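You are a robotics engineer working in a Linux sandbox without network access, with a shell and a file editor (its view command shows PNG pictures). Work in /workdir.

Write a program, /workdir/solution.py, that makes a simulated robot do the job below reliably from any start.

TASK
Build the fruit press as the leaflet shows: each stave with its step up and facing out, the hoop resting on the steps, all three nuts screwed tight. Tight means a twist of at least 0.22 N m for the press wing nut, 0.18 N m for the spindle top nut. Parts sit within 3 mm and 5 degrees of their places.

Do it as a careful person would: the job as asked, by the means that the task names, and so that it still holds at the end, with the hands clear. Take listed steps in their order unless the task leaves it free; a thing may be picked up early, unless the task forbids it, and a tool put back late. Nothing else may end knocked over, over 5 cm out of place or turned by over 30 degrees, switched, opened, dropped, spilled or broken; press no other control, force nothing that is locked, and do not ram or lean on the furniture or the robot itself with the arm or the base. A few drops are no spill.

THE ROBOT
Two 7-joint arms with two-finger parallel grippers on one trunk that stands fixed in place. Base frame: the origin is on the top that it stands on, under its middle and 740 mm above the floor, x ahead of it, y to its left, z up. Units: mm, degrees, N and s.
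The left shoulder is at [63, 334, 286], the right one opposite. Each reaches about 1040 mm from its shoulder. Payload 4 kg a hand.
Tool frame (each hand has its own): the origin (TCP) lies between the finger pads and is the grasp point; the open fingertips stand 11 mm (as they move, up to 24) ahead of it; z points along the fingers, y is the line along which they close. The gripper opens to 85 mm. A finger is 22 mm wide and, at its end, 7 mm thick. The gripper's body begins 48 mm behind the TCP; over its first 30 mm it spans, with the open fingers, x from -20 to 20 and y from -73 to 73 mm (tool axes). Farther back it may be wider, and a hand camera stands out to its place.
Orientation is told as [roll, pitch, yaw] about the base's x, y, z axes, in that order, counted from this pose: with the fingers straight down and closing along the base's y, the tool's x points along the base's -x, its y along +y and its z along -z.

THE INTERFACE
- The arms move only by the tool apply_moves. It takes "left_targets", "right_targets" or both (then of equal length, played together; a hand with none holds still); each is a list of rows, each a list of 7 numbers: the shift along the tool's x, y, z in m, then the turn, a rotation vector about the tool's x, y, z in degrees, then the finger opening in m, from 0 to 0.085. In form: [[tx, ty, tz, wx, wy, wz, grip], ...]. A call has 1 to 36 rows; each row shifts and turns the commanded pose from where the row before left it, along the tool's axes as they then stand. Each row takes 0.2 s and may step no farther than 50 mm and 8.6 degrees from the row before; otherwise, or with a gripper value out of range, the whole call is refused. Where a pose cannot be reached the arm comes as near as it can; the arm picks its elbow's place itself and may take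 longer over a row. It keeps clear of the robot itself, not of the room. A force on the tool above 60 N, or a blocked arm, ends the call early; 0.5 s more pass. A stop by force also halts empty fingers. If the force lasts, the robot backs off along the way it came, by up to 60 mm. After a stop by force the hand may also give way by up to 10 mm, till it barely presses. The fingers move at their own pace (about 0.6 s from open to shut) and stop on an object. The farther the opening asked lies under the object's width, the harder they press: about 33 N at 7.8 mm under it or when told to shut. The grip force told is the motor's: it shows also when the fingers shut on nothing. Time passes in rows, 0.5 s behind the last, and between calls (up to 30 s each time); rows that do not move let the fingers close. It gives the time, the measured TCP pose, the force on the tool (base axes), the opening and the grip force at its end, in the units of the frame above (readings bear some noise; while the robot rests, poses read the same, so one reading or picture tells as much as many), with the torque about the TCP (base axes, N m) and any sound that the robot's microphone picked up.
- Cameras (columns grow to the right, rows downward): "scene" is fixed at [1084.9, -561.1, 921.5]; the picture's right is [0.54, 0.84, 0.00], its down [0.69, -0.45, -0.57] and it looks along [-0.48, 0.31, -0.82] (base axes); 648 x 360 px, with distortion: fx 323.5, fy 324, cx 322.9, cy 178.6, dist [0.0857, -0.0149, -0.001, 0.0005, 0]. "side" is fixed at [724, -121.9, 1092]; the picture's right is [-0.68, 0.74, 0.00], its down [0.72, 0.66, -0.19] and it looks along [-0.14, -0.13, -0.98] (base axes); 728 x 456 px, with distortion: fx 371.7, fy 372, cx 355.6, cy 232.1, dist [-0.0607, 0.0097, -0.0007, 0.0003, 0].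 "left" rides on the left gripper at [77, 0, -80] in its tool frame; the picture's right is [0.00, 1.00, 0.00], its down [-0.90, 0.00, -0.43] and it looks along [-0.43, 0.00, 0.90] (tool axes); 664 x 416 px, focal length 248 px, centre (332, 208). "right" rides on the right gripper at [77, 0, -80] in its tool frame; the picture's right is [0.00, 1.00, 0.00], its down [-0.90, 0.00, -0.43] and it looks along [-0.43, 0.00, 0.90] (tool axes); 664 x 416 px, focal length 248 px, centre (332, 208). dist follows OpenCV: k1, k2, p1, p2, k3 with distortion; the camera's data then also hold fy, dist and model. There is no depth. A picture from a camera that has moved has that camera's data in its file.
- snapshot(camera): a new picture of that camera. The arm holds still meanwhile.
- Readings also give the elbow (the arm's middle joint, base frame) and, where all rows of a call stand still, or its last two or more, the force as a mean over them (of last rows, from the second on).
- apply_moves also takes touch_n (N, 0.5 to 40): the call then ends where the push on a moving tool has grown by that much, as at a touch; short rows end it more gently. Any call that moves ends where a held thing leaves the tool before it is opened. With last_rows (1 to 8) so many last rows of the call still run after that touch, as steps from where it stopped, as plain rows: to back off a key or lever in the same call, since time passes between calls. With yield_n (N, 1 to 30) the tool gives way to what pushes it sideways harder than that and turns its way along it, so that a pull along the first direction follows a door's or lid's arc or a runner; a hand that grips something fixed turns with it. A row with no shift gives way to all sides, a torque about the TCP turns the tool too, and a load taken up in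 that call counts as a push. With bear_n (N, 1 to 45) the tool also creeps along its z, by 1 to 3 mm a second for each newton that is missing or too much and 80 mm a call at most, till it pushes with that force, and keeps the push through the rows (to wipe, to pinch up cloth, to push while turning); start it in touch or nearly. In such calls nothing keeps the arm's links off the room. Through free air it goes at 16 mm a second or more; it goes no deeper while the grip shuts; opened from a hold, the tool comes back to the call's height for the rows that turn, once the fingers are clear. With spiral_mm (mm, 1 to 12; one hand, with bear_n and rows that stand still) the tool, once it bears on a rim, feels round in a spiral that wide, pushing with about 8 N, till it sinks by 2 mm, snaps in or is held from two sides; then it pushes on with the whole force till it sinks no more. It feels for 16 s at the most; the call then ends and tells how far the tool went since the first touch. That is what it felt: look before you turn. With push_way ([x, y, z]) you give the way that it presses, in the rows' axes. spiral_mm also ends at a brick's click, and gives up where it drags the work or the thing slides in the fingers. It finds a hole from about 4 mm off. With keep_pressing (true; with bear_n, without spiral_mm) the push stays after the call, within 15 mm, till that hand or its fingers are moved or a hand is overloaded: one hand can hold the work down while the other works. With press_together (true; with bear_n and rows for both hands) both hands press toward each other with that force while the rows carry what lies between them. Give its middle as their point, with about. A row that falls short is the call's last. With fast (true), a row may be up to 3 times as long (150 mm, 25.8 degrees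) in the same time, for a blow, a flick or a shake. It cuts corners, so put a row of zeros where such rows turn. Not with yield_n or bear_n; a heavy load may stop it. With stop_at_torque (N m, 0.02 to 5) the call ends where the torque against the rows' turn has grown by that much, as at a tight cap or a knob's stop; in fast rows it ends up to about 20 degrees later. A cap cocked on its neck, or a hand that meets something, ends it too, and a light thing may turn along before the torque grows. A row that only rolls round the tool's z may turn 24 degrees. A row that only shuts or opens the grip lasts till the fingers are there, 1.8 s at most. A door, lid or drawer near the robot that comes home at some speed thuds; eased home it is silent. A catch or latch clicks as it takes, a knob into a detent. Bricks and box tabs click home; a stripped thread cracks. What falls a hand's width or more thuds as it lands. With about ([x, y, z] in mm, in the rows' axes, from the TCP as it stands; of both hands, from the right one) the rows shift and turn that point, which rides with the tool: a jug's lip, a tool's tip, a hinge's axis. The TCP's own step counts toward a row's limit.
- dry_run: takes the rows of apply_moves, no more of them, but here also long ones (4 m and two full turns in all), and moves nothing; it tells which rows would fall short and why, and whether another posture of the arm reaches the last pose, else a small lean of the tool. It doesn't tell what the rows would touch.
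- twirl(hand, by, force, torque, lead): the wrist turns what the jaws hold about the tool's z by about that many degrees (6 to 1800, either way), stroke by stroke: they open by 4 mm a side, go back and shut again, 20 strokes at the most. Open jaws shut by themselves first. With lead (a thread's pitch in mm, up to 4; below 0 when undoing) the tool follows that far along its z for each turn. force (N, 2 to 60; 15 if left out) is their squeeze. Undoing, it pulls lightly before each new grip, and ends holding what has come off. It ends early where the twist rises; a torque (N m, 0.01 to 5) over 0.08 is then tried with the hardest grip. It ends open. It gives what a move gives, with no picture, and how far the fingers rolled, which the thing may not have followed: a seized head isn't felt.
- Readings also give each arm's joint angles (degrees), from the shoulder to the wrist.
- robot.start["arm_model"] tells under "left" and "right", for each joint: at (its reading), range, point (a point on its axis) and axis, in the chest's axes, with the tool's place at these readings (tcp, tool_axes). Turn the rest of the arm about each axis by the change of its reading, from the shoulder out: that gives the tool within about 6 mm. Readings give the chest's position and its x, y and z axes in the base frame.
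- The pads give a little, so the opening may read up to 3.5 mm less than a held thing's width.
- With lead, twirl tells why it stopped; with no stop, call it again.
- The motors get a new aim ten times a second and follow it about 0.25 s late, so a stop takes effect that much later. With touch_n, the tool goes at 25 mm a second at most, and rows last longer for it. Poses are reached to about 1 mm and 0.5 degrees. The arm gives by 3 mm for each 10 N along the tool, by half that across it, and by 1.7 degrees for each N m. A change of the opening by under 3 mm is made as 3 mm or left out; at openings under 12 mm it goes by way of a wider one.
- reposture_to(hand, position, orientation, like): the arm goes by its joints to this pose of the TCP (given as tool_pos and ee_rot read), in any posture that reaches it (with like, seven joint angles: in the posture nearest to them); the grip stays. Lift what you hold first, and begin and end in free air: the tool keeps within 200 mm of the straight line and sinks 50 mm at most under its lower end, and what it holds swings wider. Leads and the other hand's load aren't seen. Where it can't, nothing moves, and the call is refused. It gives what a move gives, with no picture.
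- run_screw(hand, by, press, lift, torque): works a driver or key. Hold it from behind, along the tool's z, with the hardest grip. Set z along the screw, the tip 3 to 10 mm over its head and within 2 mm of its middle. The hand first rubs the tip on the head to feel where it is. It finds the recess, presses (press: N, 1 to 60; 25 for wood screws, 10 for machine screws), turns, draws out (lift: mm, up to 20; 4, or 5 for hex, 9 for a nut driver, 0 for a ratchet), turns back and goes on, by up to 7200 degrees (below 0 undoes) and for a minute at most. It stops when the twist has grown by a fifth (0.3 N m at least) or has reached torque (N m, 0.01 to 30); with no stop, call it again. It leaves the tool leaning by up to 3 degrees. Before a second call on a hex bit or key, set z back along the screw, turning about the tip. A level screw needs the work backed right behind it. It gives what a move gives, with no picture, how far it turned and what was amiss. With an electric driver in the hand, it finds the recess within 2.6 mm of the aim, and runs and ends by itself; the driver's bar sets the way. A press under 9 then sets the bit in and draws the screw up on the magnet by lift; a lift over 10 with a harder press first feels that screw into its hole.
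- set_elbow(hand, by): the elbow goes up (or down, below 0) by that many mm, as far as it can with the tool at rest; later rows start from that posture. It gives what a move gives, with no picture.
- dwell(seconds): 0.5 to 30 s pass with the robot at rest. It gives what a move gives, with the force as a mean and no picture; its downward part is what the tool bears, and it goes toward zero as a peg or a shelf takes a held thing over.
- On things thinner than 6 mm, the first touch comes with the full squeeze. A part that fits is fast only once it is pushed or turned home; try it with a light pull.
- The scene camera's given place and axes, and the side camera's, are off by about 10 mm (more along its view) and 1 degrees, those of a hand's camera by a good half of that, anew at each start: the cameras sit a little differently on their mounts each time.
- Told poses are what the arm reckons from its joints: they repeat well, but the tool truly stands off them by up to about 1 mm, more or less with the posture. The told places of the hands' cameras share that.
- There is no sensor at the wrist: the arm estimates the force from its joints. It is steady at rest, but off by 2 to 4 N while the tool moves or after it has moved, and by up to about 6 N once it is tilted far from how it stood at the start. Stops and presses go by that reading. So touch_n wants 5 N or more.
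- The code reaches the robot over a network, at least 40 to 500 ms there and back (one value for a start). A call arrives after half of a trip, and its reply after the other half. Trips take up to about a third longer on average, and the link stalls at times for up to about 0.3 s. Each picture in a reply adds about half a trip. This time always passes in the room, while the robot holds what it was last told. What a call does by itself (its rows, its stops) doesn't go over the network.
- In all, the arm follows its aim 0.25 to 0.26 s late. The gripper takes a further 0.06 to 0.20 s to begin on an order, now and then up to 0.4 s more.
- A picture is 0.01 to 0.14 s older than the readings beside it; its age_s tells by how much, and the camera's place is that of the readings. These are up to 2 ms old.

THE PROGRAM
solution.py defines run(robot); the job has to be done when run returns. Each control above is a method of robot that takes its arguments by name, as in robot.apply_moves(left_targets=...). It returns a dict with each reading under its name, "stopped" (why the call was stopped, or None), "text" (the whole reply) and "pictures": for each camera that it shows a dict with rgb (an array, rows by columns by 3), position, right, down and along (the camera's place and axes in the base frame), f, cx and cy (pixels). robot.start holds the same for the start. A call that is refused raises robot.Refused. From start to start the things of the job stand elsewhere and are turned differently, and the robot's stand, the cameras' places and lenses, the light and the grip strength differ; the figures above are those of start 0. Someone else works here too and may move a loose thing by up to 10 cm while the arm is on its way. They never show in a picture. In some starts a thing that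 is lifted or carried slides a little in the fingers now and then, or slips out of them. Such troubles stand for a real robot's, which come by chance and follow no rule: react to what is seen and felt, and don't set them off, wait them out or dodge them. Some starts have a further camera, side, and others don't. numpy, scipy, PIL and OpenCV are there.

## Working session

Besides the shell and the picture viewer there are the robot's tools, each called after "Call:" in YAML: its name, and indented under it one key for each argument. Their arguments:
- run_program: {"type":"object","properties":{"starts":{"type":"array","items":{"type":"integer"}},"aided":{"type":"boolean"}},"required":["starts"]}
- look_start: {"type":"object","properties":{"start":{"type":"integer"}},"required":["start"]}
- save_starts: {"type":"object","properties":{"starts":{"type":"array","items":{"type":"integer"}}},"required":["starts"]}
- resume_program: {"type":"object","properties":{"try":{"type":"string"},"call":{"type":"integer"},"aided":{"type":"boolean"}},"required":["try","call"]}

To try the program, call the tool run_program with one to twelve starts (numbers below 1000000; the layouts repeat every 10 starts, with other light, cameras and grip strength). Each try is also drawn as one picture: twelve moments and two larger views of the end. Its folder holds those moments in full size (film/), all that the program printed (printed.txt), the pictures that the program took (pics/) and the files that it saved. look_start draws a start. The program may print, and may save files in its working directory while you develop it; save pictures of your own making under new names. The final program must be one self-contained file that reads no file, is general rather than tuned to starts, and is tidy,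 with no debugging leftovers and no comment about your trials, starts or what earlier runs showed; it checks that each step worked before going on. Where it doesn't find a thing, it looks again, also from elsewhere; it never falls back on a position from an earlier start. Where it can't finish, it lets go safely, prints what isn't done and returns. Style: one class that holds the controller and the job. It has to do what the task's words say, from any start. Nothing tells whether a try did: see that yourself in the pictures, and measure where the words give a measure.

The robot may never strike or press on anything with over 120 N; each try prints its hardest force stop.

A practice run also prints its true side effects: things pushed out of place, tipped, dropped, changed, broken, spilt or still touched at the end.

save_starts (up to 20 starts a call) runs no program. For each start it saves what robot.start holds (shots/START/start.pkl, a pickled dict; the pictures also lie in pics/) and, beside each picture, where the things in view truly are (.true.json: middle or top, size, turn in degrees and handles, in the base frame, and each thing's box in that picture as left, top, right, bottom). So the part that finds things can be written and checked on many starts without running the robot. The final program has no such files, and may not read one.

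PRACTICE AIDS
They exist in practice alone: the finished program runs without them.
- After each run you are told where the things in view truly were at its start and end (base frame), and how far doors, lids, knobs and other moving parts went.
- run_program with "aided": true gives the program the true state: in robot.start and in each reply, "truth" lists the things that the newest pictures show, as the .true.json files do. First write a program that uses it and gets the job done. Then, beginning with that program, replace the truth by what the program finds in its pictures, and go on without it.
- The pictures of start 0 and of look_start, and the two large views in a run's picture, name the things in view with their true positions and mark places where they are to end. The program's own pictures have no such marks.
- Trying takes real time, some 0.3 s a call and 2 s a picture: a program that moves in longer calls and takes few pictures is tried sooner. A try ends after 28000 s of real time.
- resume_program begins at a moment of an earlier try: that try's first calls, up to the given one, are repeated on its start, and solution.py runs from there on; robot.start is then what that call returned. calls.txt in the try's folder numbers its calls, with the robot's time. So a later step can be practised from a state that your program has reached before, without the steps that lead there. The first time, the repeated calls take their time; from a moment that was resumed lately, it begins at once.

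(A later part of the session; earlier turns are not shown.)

```bash
cd /workdir && sed -n 1,480p src/e_control.py
```

```text
# ---------------------------------------------------------------- the controller and the job

class FruitPress:
    """Drives the robot, keeps track of where every thing lies, and builds the press.

    A step that goes wrong raises RuntimeError, after which the part is looked for and tried again.
    """

    def __init__(self, robot):
        self.robot = robot
        self.readings = robot.start
        self.arms = {hand: make_arm(robot.start, hand) for hand in HANDS}
        self.aims = {hand: self.tool(hand) for hand in HANDS}
        self.openings = dict.fromkeys(HANDS, WIDE)
        self.mounts = {hand: find_mount(make_view(robot.start["pictures"][hand])) for hand in HANDS}
        self.tables, self.dead_ends = {}, {hand: [] for hand in HANDS}
        self.hand, self.held, self.floor = "right", None, 0.0
        self.base, self.rack, self.mat, self.leaflet = self.fixtures = make_fixtures()
        self.ring = make_ring()
        self.staves = [make_stave(self.rack, berth) for berth in RACK_SLOTS]
        self.upper_parts = [make_hoop(), make_plunger(), make_beam(self.rack), make_wing_nut(-POST_X),
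                            make_wing_nut(POST_X), make_bar(), make_top_nut()]
        self.parts = [self.ring, *self.staves, *self.upper_parts]
        self.stand = make_thing("robot", stand_shape(self.arms.values()))
        self.stand.pose = np.eye(4)
        self.things = [self.stand, *self.fixtures, *self.parts]

    # ------------------------------------------------------------ readings and plain moves

    def reading(self, name, hand=None):
        return np.array(self.readings[f"{hand or self.hand}_{name}"], float)

    def tool(self, hand=None):
        roll, pitch, yaw = self.reading("ee_rot", hand)
        return shift(*self.reading("tool_pos", hand)) @ turn(Z, yaw) @ turn(Y, pitch) @ turn(X, roll) @ DOWN

    @property
    def aim(self):
        return self.aims[self.hand]

    @property
    def arm(self):
        return self.arms[self.hand]

    def call(self, control, **arguments):
        try:
            reply = getattr(self.robot, control)(**arguments)
        except self.robot.Refused as refusal:
            raise RuntimeError(f"the robot refused: {refusal}") from refusal
        if "right_tool_pos" in reply:
            self.readings = reply
            if self.held:
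                self.held.pose = self.tool() @ self.held.in_hand
        return reply

    def play(self, way, openings=None, **options):
        """Send the tool through these poses, one a row. Tells whether all rows ran."""
        openings = np.broadcast_to(self.openings[self.hand] if openings is None else openings, len(way))
        start = self.aim
        steps = [inverse(A) @ B for A, B in zip([start, *way], way)]
        rows = [[*map(float, S[:3, 3] / 1000), *map(float, rotation_vector(S)), float(opening) / 1000]
                for S, opening in zip(steps, openings)]
        for first in range(0, len(rows), 36):
            reply = self.call("apply_moves", **{f"{self.hand}_targets": rows[first:first + 36]}, **options)
            last = min(first + 36, len(rows)) - 1
            self.aims[self.hand], self.openings[self.hand] = way[last], float(openings[last])
            if reply["stopped"] or "out of reach" in reply["text"]:
                self.aims[self.hand] = tool = self.tool()
                if "on the row's line" in reply["text"]:
                    line = through(start, way, stride=0.25, angle=0.25)
                    self.aims[self.hand] = min(line, key=lambda T: sum(apart(T, tool)))
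                return False
        return True

    def slide(self, *poses, speed=120.0, **options):
        """Straight through these poses, at this many mm a second."""
        return self.play(through(self.aim, poses, stride=speed / 5), **options)

    def rise(self, height):
        return self.slide(within_reach(self.arm, lifted(self.aim, height)[None], NEAREST, FARTHEST)[0])

    def set_fingers(self, opening):
        return self.play([self.aim], opening)

    def squeeze(self, grip):
        """Shut the fingers hard. Tells whether they hold a thing of the grip's width, or with a rough grip of any."""
        shut = self.set_fingers(0 if grip.rough else max(grip.width - 11, 0))
        if grip.rough:
            grip.width = max(float(self.reading("finger_gap")), 4)
        return shut and self.gripping(grip.width)

    def gripping(self, width):
        return self.reading("finger_force") > 10 and -min(4.5, width - 1.5) < self.reading("finger_gap") - width < 2.5

    # ------------------------------------------------------------ keeping clear

    def gaps(self, balls, ignore=(), enough=20.0):
        """For each set of balls, its least distance to the table and the things on it."""
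        return np.minimum((balls[..., 2] - balls[..., 3]).min(axis=1) - self.floor, self.thing_gaps(balls, ignore, enough))

    def thing_gaps(self, balls, ignore, enough):
        things = [t for t in self.things if t.pose is not None and not any(t is u for u in (self.held, *ignore))]
        return np.min([np.full(len(balls), enough), *(gaps_to(t.shape, t.pose, balls, enough) for t in things)], axis=0)

    def load_balls(self):
        """The working hand and what it holds, in the tool's frame."""
        balls = hand_balls(self.reading("finger_gap"))
        if self.held:
            balls = np.vstack([balls, place_balls(self.held.in_hand[None], outline_balls(self.held.shape))[0]])
        return balls

    def arm_gaps(self, hand, postures):
        """How far the arm keeps from the things, from its own hand and from the other arm, once that is idle."""
        def arm_and_hand(arm, postures):
            outline = np.array([(0, 0, z, 75) for z in (-40, -150, -250)] + [(60, 0, -130, 55)], float)
            return np.hstack([arm_balls(arm, postures), place_balls(arm_chain(arm, postures)[0], outline)])

        def between(A, B):
            return np.min([np.linalg.norm(A[..., :3] - ball[:, None, :3], axis=2) - A[..., 3] - ball[:, None, 3]
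                           for ball in B.transpose(1, 0, 2)], axis=(0, 2))

        other = self.arms[OTHER[hand]]
        idle = self.reading("joint angles", OTHER[hand])[None] if hand == self.hand else rest_posture(other)
        mine = arm_and_hand(self.arms[hand], postures)
        return np.min([self.gaps(mine[:, 2:18], enough=30), self.thing_gaps(mine[:, :2], [self.stand], 30),
                       between(mine[:, :9], mine[:, 18:]) - 10, between(mine, arm_and_hand(other, idle))], axis=0)

    def find_route(self, goal, then=(), swivel=np.inf):
        """A clear way of rows to the goal and on through `then`, that ends with the elbow swivelled no farther."""
        def clear(way):
            poses = through(start, way, stride=14, angle=4)
            away = (np.linalg.norm(poses[:, None, :2, 3] - ends[:, :2, 3], axis=2)
                    + 60 * np.linalg.norm(poses[:, None, :3, :3] - ends[:, :3, :3], axis=(2, 3)))
            return (self.gaps(place_balls(poses, balls)) >= np.minimum(margins + 0.2 * away, 14).min(axis=1)).all()

        arm, start, balls, posture = self.arm, self.aim, self.load_balls(), self.reading("joint angles")
        ends = np.array([start, goal])
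        spans = np.linalg.norm(stretch(arm, ends), axis=1)
        margins = np.clip(self.gaps(place_balls(ends, balls)) - 1.5, (-np.inf, -1), 8)
        least_leeway = min(4, leeway(arm, posture[None])[0] - 1)
        least_gap = min(8, self.arm_gaps(self.hand, posture[None])[0] - 6)
        detours = [(ends[:, 2, 3].max() + rise, aside) for aside in (0, 120, -120) for rise in (0, 45, 90, 140, 200, 270)]
        for (height, aside), long_way in product([(None, 0), *detours], (False, True)):
            if height is None:
                way = blend(start, goal, long_way=long_way)
            else:
                A, B = (lifted(T, height - T[2, 3]) for T in ends)
                level_leg = blend(A, B, long_way=long_way)
                bow = np.sin(np.linspace(0, np.pi, len(level_leg) + 1)[1:, None])
                level_leg[:, :3, 3] += aside * bow * unit(np.cross(Z, B[:3, 3] - A[:3, 3]))
                way = np.concatenate([blend(start, A), level_leg, blend(B, goal)])
            way = within_reach(arm, way, min(NEAREST + 15, *spans), max(FARTHEST - 15, *spans))
            way = through(start, [*way[:-1], goal], stride=48, angle=8.4)
            postures = track(arm, posture, [*way, *through(goal, [goal, *then])])
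            if (leeway(arm, postures).min() > least_leeway and abs(postures[-1, 2]) < swivel
                    and self.arm_gaps(self.hand, postures).min() > least_gap and clear(way)):
                return way
        return None

    def swing_to(self, posture):
        """Go by the joints to this posture, if that way is clear."""
        postures = np.linspace(self.reading("joint angles"), posture, 40)
        tools = arm_chain(self.arm, postures)[0]
        if (leeway(self.arm, postures[-1:])[0] < 5 or self.arm_gaps(self.hand, postures).min() < 8
                or self.gaps(place_balls(tools, self.load_balls()), enough=30).min() < 25):
            return False
        goal = tools[-1]
        angles = Rotation.from_matrix((goal @ DOWN)[:3, :3]).as_euler("ZYX", degrees=True)[::-1]
        try:
            reply = self.call("reposture_to", hand=self.hand, position=goal[:3, 3].tolist(),
                              orientation=angles.tolist(), like=posture.tolist())
        except RuntimeError:
            return False
        self.aims[self.hand] = goal if max(apart(goal, self.tool())) < 2 else self.tool()
        if reply["stopped"]:
            raise RuntimeError("the arm was stopped on its way")
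        return True

    def raised(self, pose, height):
        """The pose, raised to this height at least and well within the arm's reach."""
        return within_reach(self.arm, lifted(pose, max(0, height - pose[2, 3]))[None], 300, 690)[0]

    def run_route(self, way):
        if not self.play(way):
            raise RuntimeError("the hand was stopped on its way")

    def withdraw(self, height=None):
        """Raise the hand to this height, or else take it to its rest, as far as there is a clear way."""
        if height or not self.swing_to(rest_posture(self.arm)[0]):
            way = self.find_route(self.raised(self.aim, height) if height else rest_pose(self.arm))
            if way is not None:
                self.run_route(way)

    def travel(self, goal, opening=None, then=()):
        """Go to the goal through free air, in a posture from which the poses `then` can be reached."""
        def swing_above_goal(height):
            last, *back = [*then[::-1], goal, self.raised(goal, height)]
            return self.swing_to(track(self.arm, elbow_up(self.arm, last[None])[0], through(last, back))[-1])

        if max(apart(self.aim, self.tool())) > 3:
            self.aims[self.hand] = self.tool()
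        if opening is not None and opening < self.openings[self.hand]:
            self.set_fingers(opening)
        way = self.find_route(goal, then, 35 if len(then) else 55)
        for height, swivel in ((150, 35), (250, 45), (340, 60), (420, 90), (None, 60), (None, 90)):
            if way is None:
                if not any(swing_above_goal(h) for h in (180, 260, 340, 420)):
                    self.withdraw(height)
                way = self.find_route(goal, then, swivel)
        if way is None:
            raise RuntimeError("found no clear way for the hand")
        self.run_route(way)
        if opening is not None and opening > self.openings[self.hand]:
            self.set_fingers(opening)

    def change_to(self, hand):
        """Put the working hand out of the way and go on with this one."""
        if hand != self.hand:
            self.travel(rest_pose(self.arm))
            self.swing_to(rest_posture(self.arm)[0])
            self.hand = hand

    # ------------------------------------------------------------ keeping track of the things

    def riders(self, thing):
        return [rider for rider in self.parts if rider.carrier is thing]

    def loaded(self, thing):
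        """The shape of the thing and all that rides on it."""
        riders = [moved(rider.shape, rider.berth) for rider in self.riders(thing)]
        return join(thing.shape, *riders) if riders else thing.shape

    def set_pose(self, thing, pose):
        thing.pose = pose
        if thing.carrier:
            thing.berth = inverse(thing.carrier.pose) @ pose
        for rider in self.riders(thing):
            rider.pose = None if pose is None else pose @ rider.berth

    def known(self, thing):
        """All else whose place is known."""
        return [t for t in self.things if t.pose is not None and t is not thing and t.carrier is not thing]

    def others(self, thing):
        return [(t.shape, t.pose) for t in self.known(thing)]

    def outline(self, things, margin):
        """Points that ring these things at this distance, seen from above."""
        points = np.vstack([corners(thing.shape, thing.pose)[:, :2] for thing in things])
        return (points[ConvexHull(points).vertices, None] + circle(margin, 8)).reshape(-1, 2)

    def settle(self, part, pose):
        """The pose as the part would rest there, on the table or on one of the mats."""
        on_mat = any(outside(corners(t.shape, t.pose), middle_of(part, pose)) < -part.radius for t in (self.rack, self.mat))
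        return settled(part, pose, MAT_TOP * on_mat)

    def refit(self, thing, views, spread, reaches=(5, 3, 2, 1.5), axes=None, least=SEEN):
        """Bring the thing's pose in line with these views. Tells whether they show it there."""
        result = fit(self.loaded(thing), thing.pose, views, spread, reaches, self.others(thing), axes)
        if result.share > least:
            self.set_pose(thing, result.pose)
        return result.share > least

    # ------------------------------------------------------------ looking and finding

    def view_of(self, reply, hand):
        view = make_view(reply["pictures"][hand], self.mounts[hand], self.tables.get(hand))
        mask_fingers(view, self.reading("finger_gap", hand))
        return view

    def look(self):
        return self.view_of(self.call("snapshot", camera=self.hand), self.hand)

    def viewpoints(self, hand, point, eyes, views):
        """Tool poses that put the hand's camera at these eyes, each with its merit, the best first."""
        arm = self.arms[hand]
        tools = np.array([frame(eye, point - eye, heading(a)) for eye in eyes for a in range(0, 360, 30)])
        tools = tools @ turn(X, -6) @ inverse(CAMERA)
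        spans = np.linalg.norm(stretch(arm, tools), axis=1)
        tools = tools[(tools[:, 2, 2] < -0.45) & (spans > NEAREST + 10) & (spans < FARTHEST)]
        if not len(tools):
            return []
        postures = elbow_up(arm, tools)
        sides = unit((tools @ CAMERA)[:, :3, 3] - point)
        merit = 40 * sides[:, 2] - 0.06 * np.abs(postures - self.reading("joint angles", hand)).sum(axis=1)
        for view in views:
            merit -= 130 * np.maximum(0.68 - np.linalg.norm(sides - unit(view.pose[:3, 3] - point), axis=1), 0)
        clear = ((leeway(arm, postures) > 12) & (self.arm_gaps(hand, postures) > 20)
                 & (self.gaps(place_balls(tools, hand_balls(WIDE)), enough=30) > 25))
        return [Record(hand=hand, pose=tools[i], merit=merit[i] - (0 if hand == self.hand else 25))
                for i in sorted(np.nonzero(clear)[0], key=lambda i: -merit[i])[:3]]

    def peek(self, thing, point, reach, views=()):
        """Look at this point of the thing from about this far, and from another side than these views did."""
        sides = np.array([turn(heading(a), slant)[:3, 2] for a in range(0, 360, 30) for slant in (8, 22, 36, 50)])
        for eyes in (point + factor * reach * sides for factor in (1, 1.3, 1.7, 2.2)):
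            for s, T in self.others(thing):
                free = [not hidden(s, T, eye, point[None])[0] for eye in eyes]
                eyes = eyes[free] if sum(free) > 3 else eyes
            places = [place for hand in HANDS for place in self.viewpoints(hand, point, eyes, views)]
            for place in sorted(places, key=lambda place: -place.merit):
                try:
                    self.change_to(place.hand)
                    self.travel(place.pose, WIDE)
                    return self.look()
                except RuntimeError as setback:
                    print(f"Looking from elsewhere: {setback}.")
        raise RuntimeError("found no place to look from")

    def two_views(self, thing, point, reach):
        first = self.peek(thing, point, reach)
        return [first, self.peek(thing, point, reach, [first])]

    def overview(self, hand, count=6, slew=0.0):
        """Pictures of the table from high above."""
        self.change_to(hand)
        self.withdraw(400)
        views = []
        for pose in overview_poses(self.arm, slew)[:count]:
            try:
                self.travel(pose, None if self.held else WIDE)
                views.append(self.look())
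            except RuntimeError as setback:
                print(f"Leaving out a picture: {setback}.")
        return views

    def find_fixtures(self, views, least=SEEN):
        """Find the base, the rack, the mat and the leaflet, unless they still are where they were."""
        lost = [thing for thing in self.fixtures if thing.pose is None
                or fit(self.loaded(thing), thing.pose, views, (2, 2, 0, 0, 0, 1), (3, 2, 1.5)).share < FOUND]
        last_poses = [thing.pose for thing in lost]
        for thing in lost:
            self.set_pose(thing, None)
        for thing, last_pose in zip(lost, last_poses):
            area = circle(650, x=500) if self.base.pose is None else self.outline([self.base], 450)
            known = [t for t in self.known(thing) if t is not self.held]
            fits = [match(thing, self.loaded(thing), point, thing.rests, views, self.others(thing))
                    for point in sightings(thing, views, area, thing.middle[2:], known)[:3]]
            fits = [result for result in fits if result.share > least
                    and (last_pose is None or distance(*(middle_of(thing, T) for T in (result.pose, last_pose))) < 160)]
            self.set_pose(thing, likeliest(fits).pose if fits else last_pose)

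    def find_parts(self, views, wanted=None):
        """Get leads to all the parts that lie loose within reach. For the wanted one, weigh every sighting."""
        loose = [part for part in self.parts if not part.carrier and part is not self.held]
        for part in loose:
            part.pose, part.sure = None, False
        area = self.outline([self.stand, *self.fixtures], 160)
        for part in loose:
            points = [point for point in sightings(part, views, area, heights_of(part), self.known(part))
                      if min(distance(point, arm.points[1]) for arm in self.arms.values()) < ARM_LENGTH]
            fits = []
            for point in points[:12]:
                fits.append(match(part, part.shape, point, part.rests, views, self.others(part)))
                if fits[-1].share > CLEAR and part is not wanted:
                    break
            fits.sort(key=lambda result: -result.share)
            part.leads = [self.settle(part, result.pose) for result in fits[:4]]
            part.pose = part.leads[0] if fits and fits[0].share > FOUND else None

    def calibrate(self, views):
        """Settle how each hand's camera sits and what the table looks like to it, and find the fixtures."""
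        def remount(hand, mount):
            self.mounts[hand] = mount
            for view in views[hand]:
                view.pose, view.table = view.told @ mount, self.tables[hand]

        for hand in HANDS:
            self.tables[hand] = table_shade(views[hand])
            remount(hand, middle_pose([self.mounts[hand], *map(find_mount, views[hand])]))
        self.find_fixtures(views["right"] + views["left"], FOUND)
        landmarks = [thing for thing in (self.base, self.rack) if thing.pose is not None]
        for hand in HANDS * 2 if landmarks else ():
            for thing in landmarks:
                self.refit(thing, views["right"] + views["left"], (3, 3, 0, 0, 0, 1), (3, 2, 1.5))
            scene = join(*[moved(self.loaded(thing), thing.pose) for thing in landmarks])
            remount(hand, trim_mount(self.mounts[hand], views[hand], scene))

    def first_survey(self):
        """Raise both hands, look over the table with each, and find all the things."""
        views = {hand: [self.view_of(self.robot.start, hand)] for hand in HANDS}
        for self.hand in HANDS[::-1]:
            self.travel(self.raised(self.aim, 400))
        self.floor = UNSEEN_HEIGHT
        for hand, count in (("left", 4), ("right", 6)):
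            views[hand] += self.overview(hand, count)
        self.calibrate(views)
        views = views["right"] + views["left"]
        for slew, least in ((15, FOUND), (-15, SEEN), (None, None)):
            missing = [thing.name for thing in self.fixtures if thing.pose is None]
            if not missing:
                self.floor = 0.0
                return self.find_parts(views)
            if slew:
                views = self.overview("left", 5, slew) + self.overview("right", 5, slew) or views
                self.find_fixtures(views, least)
        raise RuntimeError(f"cannot find the {' and the '.join(missing)}")

    def survey(self, wanted=None, thorough=False):
        """Look over the table again; to be thorough, with both hands and also from closer by."""
        views = self.overview(self.hand, slew=15 * thorough)
        if thorough:
            views += self.overview(OTHER[self.hand])
        if not views:
            raise RuntimeError("got no picture of the table")
        self.find_fixtures(views)
        for thing in (self.rack, self.base, self.mat) if thorough else ():
            views += self.two_views(thing, middle_of(thing), 300)
        self.find_parts(views, wanted)

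    def recognise(self, part, lead, views):
        """The part's best fit in these close views: at the lead, or else where its colour shows round there."""
        def best_match(point, *fits):
            for turns in (part.rests, part.tumbles):
                near = match(part, part.shape, point, turns, views, others)
                tipped = [turn(heading(a), lean) @ shift(*-near.pose[:3, 3]) @ near.pose
                          for a in range(0, 360, 45) for lean in (5, 11)]
                fits += near, match(part, part.shape, middle_of(part, near.pose), tipped, views, others)
                if likeliest(fits).share > CLEAR and part.girth > 20:
                    break
            return likeliest(fits)

        point, others = middle_of(part, lead), self.others(part)
        best = best_match(point, fit(part.shape, lead, views, (3, 3, 2, 5, 5, 5), others=others))
        in_seat = distance(best.pose[:3, 3], (self.base.pose @ part.seat)[:3, 3]) < 9
        if in_seat and best.share > (FOUND if part.name == "stave" else SEEN):
            best.share = max(best.share, CLEAR)
        if best.share < CLEAR:
            points = sightings(part, views, circle(130, 24, *point[:2]), [*heights_of(part), 40], self.known(part))
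            best = likeliest([best, *map(best_match, points[:2])])
        return best

    def examine(self, part, lead, again=True):
        """Look closely for the part at or near the lead. Tells whether it is there."""
        part.carrier, part.pose, point = None, lead, middle_of(part, lead)
        part.views = self.two_views(part, point, min(115 + np.ptp(corners(part.shape), axis=0).max(), 260))
        best = self.recognise(part, lead, part.views)
        if again and best.share > SEEN and distance(middle_of(part, best.pose), point) > 25:
            return self.examine(part, self.settle(part, best.pose), False)
        part.sure = best.share > FOUND
        part.pose = self.settle(part, best.pose) if part.sure else None
        return part.sure

    def locate(self, part):
        """Follow the leads to the part, and get new ones while it is not found."""
        for thorough in (False, True, None):
            while part.leads:
                if self.examine(part, part.leads.pop(0)):
                    part.leads = []
                    return
            if thorough is not None:
                self.survey(part, thorough)
                part.leads = [part.pose] if part.carrier else part.leads
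        raise RuntimeError("it is nowhere to be seen")

    # ------------------------------------------------------------ choosing grips

    def rate_grips(self, hand, part, poses, grips, lift):
        """How well each grip suits the part at each pose, when the hand comes and goes straight up and down."""
        arm = self.arms[hand]
        tools = (poses[:, None] @ np.array([grip.pose for grip in grips])).reshape(-1, 4, 4)
        which_pose, which_grip = np.divmod(np.arange(len(tools)), len(grips))
        tilts = np.degrees(np.arccos(np.clip(-tools[:, 2, 2], -1, 1)))
        live = np.nonzero(tilts < 73)[0]
        for height in (0, lift):
            span = np.linalg.norm(stretch(arm, lifted(tools[live], height)), axis=1)
            live = live[(span > NEAREST) & (span < FARTHEST)]
        scores = np.full(len(tools), -np.inf)
        for some in np.array_split(live, len(live) // 3000 + 1) if len(live) else ():
            postures = [elbow_up(arm, tools[some])]
            for height in np.linspace(0, lift, int(lift / 50) + 2)[1:]:
                postures.append(follow(arm, postures[-1], lifted(tools[some], height)))
            free = np.min([leeway(arm, q) for q in postures], axis=0)
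            clear = (free > 7) & (self.arm_gaps(hand, postures[0]) > 20)
            scores[some[clear]] = np.minimum(free[clear], 30) * 0.08
        scores -= np.array([grip.cost for grip in grips])[which_grip] + tilts * 0.025
        for dead_end in self.dead_ends[hand]:
            scores -= 2.5 * (np.linalg.norm((tools - dead_end) * (60, 60, 60, 1), axis=(1, 2)) < 45)
```

```bash
cd /workdir && sed -n 481,960p src/e_control.py; cat src/z_run.py
```

```text
        room = np.full(len(tools), 5.0)
        for width, opening in {(grip.width, grip.opening) for grip in grips}:
            alike = np.array([(grip.width, grip.opening) == (width, opening) for grip in grips])[which_grip]
            alike = np.nonzero(alike & (scores > -np.inf))[0]
            shut, closing, wide = (hand_balls(gap) for gap in (width, width + 4, opening))
            rising = [(height, wide, 0.5) for height in np.linspace(0, lift, int(lift / 14) + 2)]
            for some in np.array_split(alike, len(alike) // 1500 + 1):
                for height, balls, from_part in [(0, shut, None), (0, closing, -0.3), *rising]:
                    some = some[room[some] > 1.5]
                    raised = lifted(tools[some], height)
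                    if balls is not closing:
                        room[some] = np.minimum(room[some], self.gaps(place_balls(raised, balls), [part], 5))
                    if from_part is not None and height < 60:
                        local = place_balls(inverse(poses)[which_pose[some]] @ raised, balls)
                        room[some[gaps_to(part.shape, np.eye(4), local, 2) < from_part]] = 0
        return np.where(room > 1.5, scores + np.sqrt(np.maximum(room, 0)) * 2 - 4.5, -np.inf).reshape(len(poses), -1)

    def rate_places(self, hand, part, places, usable, lift=LIFT):
        """For each place and usable grip, the best score among the part's twins, and that twin's pose."""
        poses = np.array(places)[:, None] @ part.twins
        scores = np.full((*poses.shape[:2], len(part.grips)), -np.inf)
        grips = [grip for grip, use in zip(part.grips, usable) if use]
        for some in np.array_split(np.arange(len(poses)), min(scores.size // 50000 + 1, len(poses))) if grips else ():
            rated = self.rate_grips(hand, part, poses[some].reshape(-1, 4, 4), grips, lift)
            scores[np.ix_(some, range(len(part.twins)), usable)] = rated.reshape(len(some), len(part.twins), -1)
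        scores -= 0 if hand == self.hand else 2.5
        return Record(scores=scores.max(axis=1), poses=poses[np.arange(len(poses))[:, None], scores.argmax(axis=1)])

    def spots(self, part):
        """Bare places amid the things on the table, where a part can be set down and gripped anew."""
        outline = np.vstack([(0, 0), self.outline([self.rack, self.mat, self.leaflet], 0)])
        points = grid(450, 20) + self.base.pose[:3, 3]
        points = points[outside(outline, points) < -15]
        balls = np.array([[(x, y, z, 0) for z in (4, 60, 120)] for x, y, _ in points])
        room = np.min([gaps_to(s, T, balls, 130) for s, T in self.others(part)], axis=0)
        spans = np.array([np.linalg.norm(points[:, :2] - arm.points[1, :2], axis=1) for arm in self.arms.values()])
        unease = np.maximum(np.abs(spans - 480) - 60, 0)
        merit = np.where(room > part.radius + 12, room, -np.inf) - np.linalg.norm(points - part.pose[:3, 3], axis=1) / 50
        return points[list({int((merit - 0.4 * u).argmax()) for u in (*unease, unease.max(axis=0))})]

    def stops(self, part):
        """The poses in which the part can be laid by, and what each of them costs."""
        cradles = [self.rack.pose @ T for T in part.cradles]
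        cradles = [T for T in cradles if self.gaps(np.array([[(*T[:2, 3], 45, 20)]]), [part, self.rack])[0] > 15]
        places = np.array(cradles + [shift(*spot) @ stand for spot in self.spots(part) for stand in part.stands])
        costs = [angle_between(T[:3, 2], Z) / 8 + (10 if i >= len(cradles) else 0) for i, T in enumerate(places)]
        return places, np.array(costs)

    def plan_rough(self, part):
        """The best move that takes the part, gripped anyhow, out of a tight corner to a bare place."""
        grips, moves = rough_grips(part), [Record(score=-np.inf)]
        lying = shift(*middle_of(part) * (-1, -1, 0)) @ part.pose
        places = np.array([grounded(part.shape, shift(*spot) @ R @ lying, height)
                           for spot in self.spots(part) for R in spun(45) for height in (1, 6)])
        for hand in HANDS if grips else ():
            picks = self.rate_grips(hand, part, part.pose[None], grips, LIFT)[0] - (hand != self.hand)
            best = np.argsort(-picks)[:12]
            scores = picks[best] + self.rate_grips(hand, part, places, [grips[i] for i in best], LIFT) / 4
            where, g = np.unravel_index(scores.argmax(), scores.shape)
            moves.append(Record(score=scores.max(), hand=hand, grip=grips[best[g]], final=False, source=part.pose,
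                                target=places[where]))
        return max(moves, key=lambda move: move.score)

    def plan_push(self, part):
        """The best push that brings the part toward a bare place, and no nearer to the table's edge."""
        middle, skin, moves = middle_of(part), outline_balls(part.shape, 3), [Record(score=-np.inf)]
        top, toward = self.outline([self.stand, *self.fixtures], 0), unit(self.spots(part)[0] - middle)
        for way in map(heading, range(0, 360, 20)):
            poses = np.array([shift(*length * way) @ part.pose for length in np.linspace(0, PUSH, 5)])
            gaps = self.gaps(place_balls(lifted(poses, 3), skin), [part])
            if gaps.min() < min(gaps[0], 1) - 1 or outside(top, middle + PUSH * way) > max(outside(top, middle), -15):
                continue
            grips = push_grips(part, way)
            for hand in HANDS:
                best = [grips[i] for i in np.argsort(-self.rate_grips(hand, part, poses[:1], grips, LIFT)[0])[:60]]
                scores = self.rate_grips(hand, part, poses, best, LIFT).min(axis=0)
                moves.append(Record(score=scores.max() + 2 * way @ toward - (hand != self.hand), hand=hand,
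                                    grip=best[scores.argmax()], source=part.pose, target=poses[-1]))
        return max(moves, key=lambda move: move.score)

    def plan_proper(self, part):
        """The best move toward the part's seat: straight there, or to a stop on the way for a new grip."""
        def best_move(places, worths, final):
            scores = np.array([picks[hand].scores + places[hand].scores + worths for hand in HANDS])
            h, where, g = np.unravel_index(scores.argmax(), scores.shape)
            return Record(score=scores.max(), hand=HANDS[h], grip=part.grips[g], final=final,
                          source=picks[HANDS[h]].poses[0, g], target=places[HANDS[h]].poses[where, g])

        def usable(rated, worths):
            """For each hand, the best few grips of each kind."""
            scores = {hand: (rated[hand].scores + worths).max(axis=0) for hand in HANDS}
            few = max(3, 200 // (kinds.max() + 1))
            return {hand: np.array([score > -np.inf and (scores[hand][kinds == kind] > score).sum() < few
                                    for score, kind in zip(scores[hand], kinds)]) for hand in HANDS}

        def rate(places, usable, lift=LIFT):
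            return {hand: self.rate_places(hand, part, places, usable[hand], lift) for hand in HANDS}

        ways = np.array([(grip.width, *grip.pose[:3, 2], *grip.pose[:3, 0]) for grip in part.grips]).round(2)
        kinds = np.unique(ways, axis=0, return_inverse=True)[1].ravel()
        finals = dict.fromkeys(HANDS, np.array([grip.final for grip in part.grips]))
        anyhow = dict.fromkeys(HANDS, np.ones(len(part.grips), bool))
        picks = rate([part.pose], anyhow)
        ease = max(picks[hand].scores.max() for hand in HANDS)
        if ease == -np.inf:
            return Record(score=ease)
        goals = rate(self.base.pose @ part.seat @ spun(30 if part.torque else 180, 180), finals, part.lift)
        move, worths = best_move(goals, 0, True), 0
        places, costs = self.stops(part) if move.score < -7 else ((), ())
        if len(places):
            stops = rate(places, usable(picks, 0))
            for _ in range(3):
                onward = rate(places, usable(goals, worths))
                worths = np.max([(onward[hand].scores + (goals[hand].scores + worths).max(axis=0)).max(axis=1)
                                 for hand in HANDS], axis=0)[:, None] - costs[:, None]
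                move = max(move, best_move(stops, worths, False), key=lambda move: move.score)
                best = np.argsort(-worths[:, 0])[:8]
                if move.score > -np.inf:
                    break
                goals, worths = rate(places[best], anyhow), worths[best]
        return move

    def plan(self, part):
        """A move by a proper grip, or else a makeshift; every third try in vain begins with one of those."""
        makeshifts = [self.plan_push, self.plan_rough] if part.torque else [self.plan_rough, self.plan_push]
        part.tries += 1
        first = [] if part.tries % 3 else [makeshifts[1 - part.tries % 2]]
        for planner in dict.fromkeys([*first, self.plan_proper, *makeshifts]):
            move = planner(part)
            if move.score > -np.inf:
                return move
        part.sure, part.leads = False, [part.pose]
        raise RuntimeError("no grip brings it to its place")

    def deal_staves(self):
        """Give each slot the stave that a hand can best bring to it. Returns them in the order of the slots."""
        def scores(stave, lift):
            finals = np.array([grip.final for grip in stave.grips])
            return [self.rate_places(hand, stave, [stave.pose], finals, lift).scores[0] for hand in HANDS]

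        picks, sets, seats = [scores(stave, LIFT) for stave in self.staves], [], self.ring.seat @ SLOTS
        for stave, seat in zip(self.staves, seats):
            stave.pose = self.base.pose @ seat
            sets.append(scores(stave, stave.lift))
        self.set_pose(self.rack, self.rack.pose)
        best = (np.array(sets)[:, None] + np.array(picks)).max(axis=(2, 3))
        staves = [self.staves[i] for i in linear_sum_assignment(np.exp(-np.maximum(best, -30) / 2))[1]]
        for stave, seat in zip(staves, seats):
            stave.seat = seat
        return staves

    # ------------------------------------------------------------ taking, carrying and setting down

    def grasp(self, at, grip):
        """Go down to this tool pose with open fingers and shut them. Tells whether they hold something."""
        arrived = self.slide(lifted(at, LIFT), at, touch_n=10) or distance(self.aim[:3, 3], at[:3, 3]) < 3
        if arrived and self.squeeze(grip):
            return True
        self.set_fingers(grip.opening)
        self.rise(45)
        return False

    def approach(self, part, move):
        """Bring the hand over the part and see that it lies as it should. Returns the tool pose for the grip."""
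        at = move.source @ move.grip.pose
        self.change_to(move.hand)
        self.set_pose(part, move.source)
        self.travel(within_reach(self.arm, lifted(at, 55)[None], NEAREST, FARTHEST)[0], move.grip.opening, then=[at])
        view, earlier, axes = self.look(), part.views, shift(*middle_of(part))
        part.sure, part.views = False, []
        if part.carrier and not self.refit(part.carrier, [view], (3, 3, 0, 0, 0, 1)):
            raise RuntimeError("the rack is not where it was seen")
        if earlier:
            result = fit(part.shape, part.pose, [view, *earlier], (3, 3, 2, 5, 5, 5), others=self.others(part), axes=axes)
            if result.share > CLEAR and angle_between(result.pose[2, :3], part.pose[2, :3]) > 6:
                part.pose, part.sure = self.settle(part, result.pose), True
                raise RuntimeError("it leans otherwise than it seemed to")
        spin = 0 if is_round(part) and abs(part.pose[2, 2]) > 0.9 else 3
        if not self.refit(part, [view], (3, 3, 0.2, 1, 1, spin), axes=axes):
            part.leads = [] if part.carrier else [part.pose]
            raise RuntimeError("it is not where it was seen")
        part.leads = [part.pose]
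        return part.pose @ move.grip.pose

    def push(self, part, move):
        at, way = self.approach(part, move), (move.target - move.source)[:3, 3]
        if self.slide(lifted(at, LIFT), at, touch_n=8):
            self.slide(shift(*way) @ at, touch_n=10)
            part.pose = shift(*(self.aim - at)[:2, 3]) @ part.pose
            part.leads = [part.pose]
            self.slide(shift(*-3 * unit(way)) @ self.aim)
        self.rise(45)

    def fetch(self, part, move):
        """Take the part and lift it."""
        grip, at = move.grip, self.approach(part, move)
        if not self.grasp(at, grip):
            raise RuntimeError("the fingers did not get hold of it")
        off = inverse(self.tool()) @ at
        part.in_hand = shift(off[0, 3], 0, off[2, 3]) @ turn(Y, rotation_vector(off)[1]) @ inverse(grip.pose)
        self.held, part.carrier, part.grip, part.source = part, None, grip, part.pose
        if not self.slide(lifted(at, LIFT)):
            raise RuntimeError("it did not come up with the hand")
        self.check_hold(self.look())
        part.tries = 0

    def check_hold(self, view):
        """See how the part lies in the fingers, in which it may have slid down and swung."""
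        part, tool = self.held, self.tool()
        if not self.gripping(part.grip.width):
            raise RuntimeError("it slipped out of the fingers")
        level = np.cross(Z, tool[:3, 1])
        axes = frame(tool[:3, 3], np.cross(level, tool[:3, 1]), level)
        spread, others = (0.5, 0.4, 2, 0.7, 2.5, 0.7), self.others(part)
        best = fit(part.shape, part.pose, [view], spread, (5, 3, 2, 1.5), others, axes)
        swung = [about(tool[:3, 3], turn(tool[:3, 1], angle)) @ part.pose for angle in range(-24, 25, 3)]
        slid = search(part.shape, swung, np.outer(np.arange(-4.5, 21, 1.5), axes[:3, 2]), [view], 2, spread, others, 4, axes)
        if slid.share > best.share + 0.04:
            best = slid
        if best.share > SEEN:
            part.pose, part.in_hand = best.pose, inverse(tool) @ best.pose

    def carry_to(self, pose):
        """The tool pose that brings the held part to this pose."""
        return pose @ inverse(self.held.in_hand)

    def let_go(self, pose, height):
        """Open the fingers and rise, leaving the part at about this pose."""
        part, self.held = self.held, None
        part.pose, part.leads = pose, [pose]
        self.set_fingers(part.grip.opening)
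        self.rise(height)

    def set_down(self, target):
        berth = inverse(self.rack.pose) @ target
        self.travel(self.carry_to(lifted(target, LIFT)), then=[self.carry_to(target)])
        view = self.look()
        self.check_hold(view)
        self.refit(self.rack, [view], (1, 1, 0, 0, 0, 0.3))
        target = self.rack.pose @ berth
        self.slide(self.carry_to(lifted(target, 15)), self.carry_to(lifted(target, -3)), touch_n=6)
        self.let_go(target, 40)

    def recover(self):
        """After a setback, put back what the fingers still hold, or else note where it fell."""
        part = self.held
        if part and self.gripping(part.grip.width):
            self.rise(LIFT)
            self.set_down(part.source)
        elif part:
            self.let_go(grounded(part.shape, part.pose, MAT_TOP), LIFT)

    # ------------------------------------------------------------ fitting the parts

    def align(self, part):
        """In one picture, see the held part and the press round its seat. Tells whether the press is there."""
        view = self.look()
        self.check_hold(view)
        if not self.refit(self.base, [view], (3, 3, 0, 0, 0, 1), (8, 5, 3, 2, 1.5)):
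            return False
        spot = lifted(part.seat, part.first_touch)
        near = cropped(self.loaded(self.base), spot[:3, 3], part.radius + 45)
        result = fit(near, self.base.pose, [view], (1, 1, 0, 0, 0, 0.3), (3, 2, 1.5), self.others(self.base),
                     self.base.pose @ spot)
        if result.share > SEEN:
            self.set_pose(self.base, result.pose)
        return True

    def press(self, goal, height):
        """Lower the held part toward the goal, slowly at this height. Returns how far above the goal it stops."""
        above, below, home = (self.carry_to(lifted(goal, z)) for z in (height + 6, height - 5, -2))
        if not self.play([*blend(self.aim, above, 5), *blend(above, below, 2), *blend(below, home, 5)], touch_n=7):
            nudged = min(self.held.pose[2, 3] - goal[2, 3] - 7, height)
            if self.slide(self.carry_to(lifted(goal, max(nudged, -2))), speed=10, touch_n=11) and nudged > -2:
                self.slide(home, touch_n=11)
        return self.held.pose[2, 3] - goal[2, 3]

    def lower(self, berth):
        """Lower the held part into its seat. Wherever it lands too high, lift it, look again and aim a little aside."""
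        part = self.held
        asides = [0 * X, 0 * X] + [1.2 * r * heading(a + 45 * (r - 1)) for r in (1, 2) for a in range(0, 360, 90 // r)]
        centre, height, tried = np.zeros(3), part.first_touch, 0
        while tried < len(asides):
            swivel = turn(Z, (0, 1, -1)[tried % 3] * (2.5 if part.name == "bar" else 0))
            goal = self.base.pose @ berth @ shift(*centre + asides[tried]) @ swivel
            if self.gaps(place_balls(self.carry_to(goal)[None], hand_balls(part.grip.width)))[0] < -1.5:
                break
            reached = self.press(goal, height)
            if reached < 4:
                return True
            if reached > part.first_touch + 1:
                part.in_hand = inverse(self.tool()) @ lifted(part.pose, part.first_touch - reached)
            if reached < height - 4:
                centre, height, tried = centre + asides[tried], reached, 0
            tried += 1
            self.slide(lifted(self.aim, 7), speed=40)
            if not self.align(part):
                break
        return False

    def land(self, berth):
        """Set the held nut on its stud, rubbing it round on the tip till it drops on."""
        nut, goal, gap = self.held, self.base.pose @ berth, self.reading("finger_gap")
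        self.slide(self.carry_to(lifted(goal, nut.first_touch + 4)), speed=60)
        for radius in (1.2, 2.0, 2.8, None):
            self.slide(self.carry_to(goal), touch_n=6, speed=12)
            height = nut.pose[2, 3] - goal[2, 3]
            if abs(self.reading("finger_gap") - gap) > 1.2:
                return False
            if height < nut.first_touch - 5 or not radius:
                return 2.5 < height < nut.first_touch - 5
            pressed = lifted(self.aim, -1.5)
            rubs = [shift(*radius * min(1, 0.4 + a / 600) * heading(a)) @ pressed for a in range(0, 720, 40)]
            self.play([pressed, *rubs, pressed])

    def first_of_stroke(self, tools):
        """Which of these tool poses leaves the wrist the most room for half a turn."""
        return np.abs(elbow_up(self.arm, np.array(tools) @ turn(Z, 90))[:, 6]).argmin()

    def fit_in(self, part, target):
        """Carry the held part over the press and lower it into its seat, or a nut onto its stud."""
        if part.torque:
            targets = target @ spun(10)
            target = targets[self.first_of_stroke(self.carry_to(targets))]
        berth = inverse(self.base.pose) @ target
        for _ in range(3):
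            at = self.carry_to(self.base.pose @ berth)
            self.travel(lifted(at, part.lift), then=[at, *stroke(at)] if part.torque else [at])
            if not self.align(part):
                self.survey()
                continue
            self.slide(self.carry_to(lifted(self.base.pose @ berth, part.first_touch + 18)),
                       self.carry_to(lifted(self.base.pose @ berth, part.first_touch + 8)), speed=80)
            self.align(part)
            if self.land(berth) if part.torque else self.lower(berth):
                return self.base.pose @ berth
            if not self.slide(lifted(self.aim, berth[2, 3] + part.lift - part.pose[2, 3]), speed=60):
                break
        raise RuntimeError("it does not go into its place")

    def run_down(self, nut):
        """Turn the nut that the fingers hold by half turns, till it resists. Returns how high it then stands."""
        grip, seat = turning_grip(nut), (self.base.pose @ nut.seat)[:3, 3]
        height = nut.pose[2, 3] - seat[2]
        start = frame(seat + grip.pose[:3, 3], -Z, self.aim[:3, 0])
        for _ in range(int(2 * height / THREAD_PITCH) + 6):
            way = [about(seat, turn(Z, -a)) @ self.aim for a in np.linspace(0, 180, 23)[1:]]
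            if not self.play(way, stop_at_torque=0.3) or not self.gripping(grip.width):
                break
            height = max(height - THREAD_PITCH / 2, 0)
            back = [lifted(start, height) @ turn(Z, a) for a in np.linspace(180, 0, 16)]
            way = [self.aim, *blend(self.aim, back[0]), *back[1:], back[-1]]
            if not self.play(way, [grip.opening] * (len(way) - 1) + [grip.width - 11]) or not self.gripping(grip.width):
                break
        self.set_fingers(grip.opening)
        self.slide(frame(seat + grip.pose[:3, 3] + height * Z, -Z, self.aim[:3, 0]))
        nut.pose = frame(seat + height * Z, Z, self.aim[:3, 1])

    def wedge_tight(self, nut):
        """Shut the fingers aslant on the wings, which turns the nut on with about twice the twist that it needs.

        It is tight if that stalls the fingers; otherwise they push the wings aside and come to rest on the hub.
        """
        opening, step = turning_grip(nut).opening, -55
        for _ in range(6):
            if not self.slide(self.aim @ turn(Z, step)):
                break
            self.set_fingers(6)
            gap, stalled = self.reading("finger_gap"), self.reading("finger_force") > 20
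            self.set_fingers(opening)
            slant = np.degrees(np.arctan2(gap / 2 - 2.4, 11))
            nut.pose = frame(nut.pose[:3, 3], Z, (self.aim @ turn(Z, -slant))[:3, 0])
            if stalled and 21 < gap < 34:
                return True
            step = 20 if gap <= 21 else -18
        return False

    def twirl_tight(self, nut):
        for by in (90, 360, 720):
            reply = self.call("twirl", hand=self.hand, by=by, force=30, lead=THREAD_PITCH, torque=nut.torque)
            self.aims[self.hand], self.openings[self.hand] = self.tool(), float(self.reading("finger_gap"))
            if "rose to the torque asked for" in reply["text"] or reply["stopped"]:
                break
        self.set_fingers(turning_grip(nut).opening)
        return "rose to the torque asked for" in reply["text"]

    def screw(self, nut):
        """Run the nut that the fingers hold down its stud, and tighten it."""
        self.held = None
        self.run_down(nut)
        nut.tight = self.twirl_tight(nut) if is_round(nut) else self.wedge_tight(nut)
        nut.sure, nut.leads = nut.tight and not is_round(nut), [nut.pose]
        self.rise(45)

    def take_up_turning(self, nut):
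        """Grip a nut that sits on its stud."""
        grip, nut.sure, nut.leads = turning_grip(nut), False, [nut.pose]
        upright = frame((*(self.base.pose @ nut.seat)[:2, 3], nut.pose[2, 3]), Z, nut.pose[:3, 0])
        tools = upright @ nut.twins @ grip.pose
        at = tools[self.first_of_stroke(tools)]
        self.travel(lifted(at, LIFT), grip.opening, then=[at, *stroke(at)])
        if not self.grasp(at, grip):
            raise RuntimeError("the fingers did not get hold of it")

    def misplaced(self, part):
        """How far the part is from its seat: sideways, upward, and in degrees of tilt."""
        seat = self.base.pose @ part.seat
        off = middle_of(part) - middle_of(part, seat)
        return np.hypot(*off[:2]), off[2], min(angle_between(T[:3, 2], Z) for T in part.pose @ part.twins)

    def advance(self, part):
        """Take the part one move nearer to being in its place."""
        if not part.sure:
            self.locate(part)
        aside, above, tilt = self.misplaced(part)
        if max(aside, abs(above)) < 3 and tilt < 5 and part.tight:
            part.carrier = self.base
            self.set_pose(part, min(self.base.pose @ part.seat @ part.twins, key=lambda T: sum(apart(T, part.pose)))
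                          if not part.torque else frame((self.base.pose @ part.seat)[:3, 3], Z, part.pose[:3, 0]))
        elif part.torque and aside < 5 and abs(above) < part.first_touch:
            self.take_up_turning(part)
            self.screw(part)
        else:
            part.tight = not part.torque
            move = self.plan(part)
            dead_ends = self.dead_ends[move.hand]
            dead_ends.append(move.source @ move.grip.pose)
            if not move.grip.width:
                return self.push(part, move)
            self.fetch(part, move)
            dead_ends[-1] = move.target @ move.grip.pose
            if not move.final:
                self.set_down(move.target)
            elif part.torque:
                self.fit_in(part, move.target)
                self.screw(part)
            else:
                self.let_go(self.fit_in(part, move.target), 55)
                part.sure = self.refit(part, [self.look()], (1, 1, 1, 1, 1, 0), least=FOUND)
                part.sure = part.sure and max(np.abs(self.misplaced(part))) < 3
            dead_ends.pop()

    def install(self, part):
        self.dead_ends = {hand: [] for hand in HANDS}
        for _ in range(24):
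            try:
                self.advance(part)
            except RuntimeError as setback:
                print(f"Setback with the {part.name}: {setback}.")
                self.recover()
            if part.carrier is self.base:
                return
        raise RuntimeError(f"the {part.name} would not go in")

    # ------------------------------------------------------------ the job

    def clear_away(self):
        """Set down whatever is still held, and take the hand out of the way."""
        if self.held:
            self.slide(grounded(self.held.shape, self.held.pose) @ inverse(self.held.in_hand), touch_n=6)
            self.let_go(self.held.pose, 55)
        self.travel(rest_pose(self.arm))

    def build(self):
        try:
            self.first_survey()
            self.install(self.ring)
            for part in [*self.deal_staves(), *self.upper_parts]:
                self.install(part)
        except RuntimeError as trouble:
            print(f"Giving up: {trouble}.")
        try:
            self.clear_away()
        except RuntimeError as trouble:
            print(f"The hand is not back at rest: {trouble}.")
        left = [part.name for part in self.parts if part.carrier is not self.base]
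        print(f"Not in place: {', '.join(left)}." if left else "The press is built and its three nuts are tight.")


def run(robot):
    FruitPress(robot).build()
```

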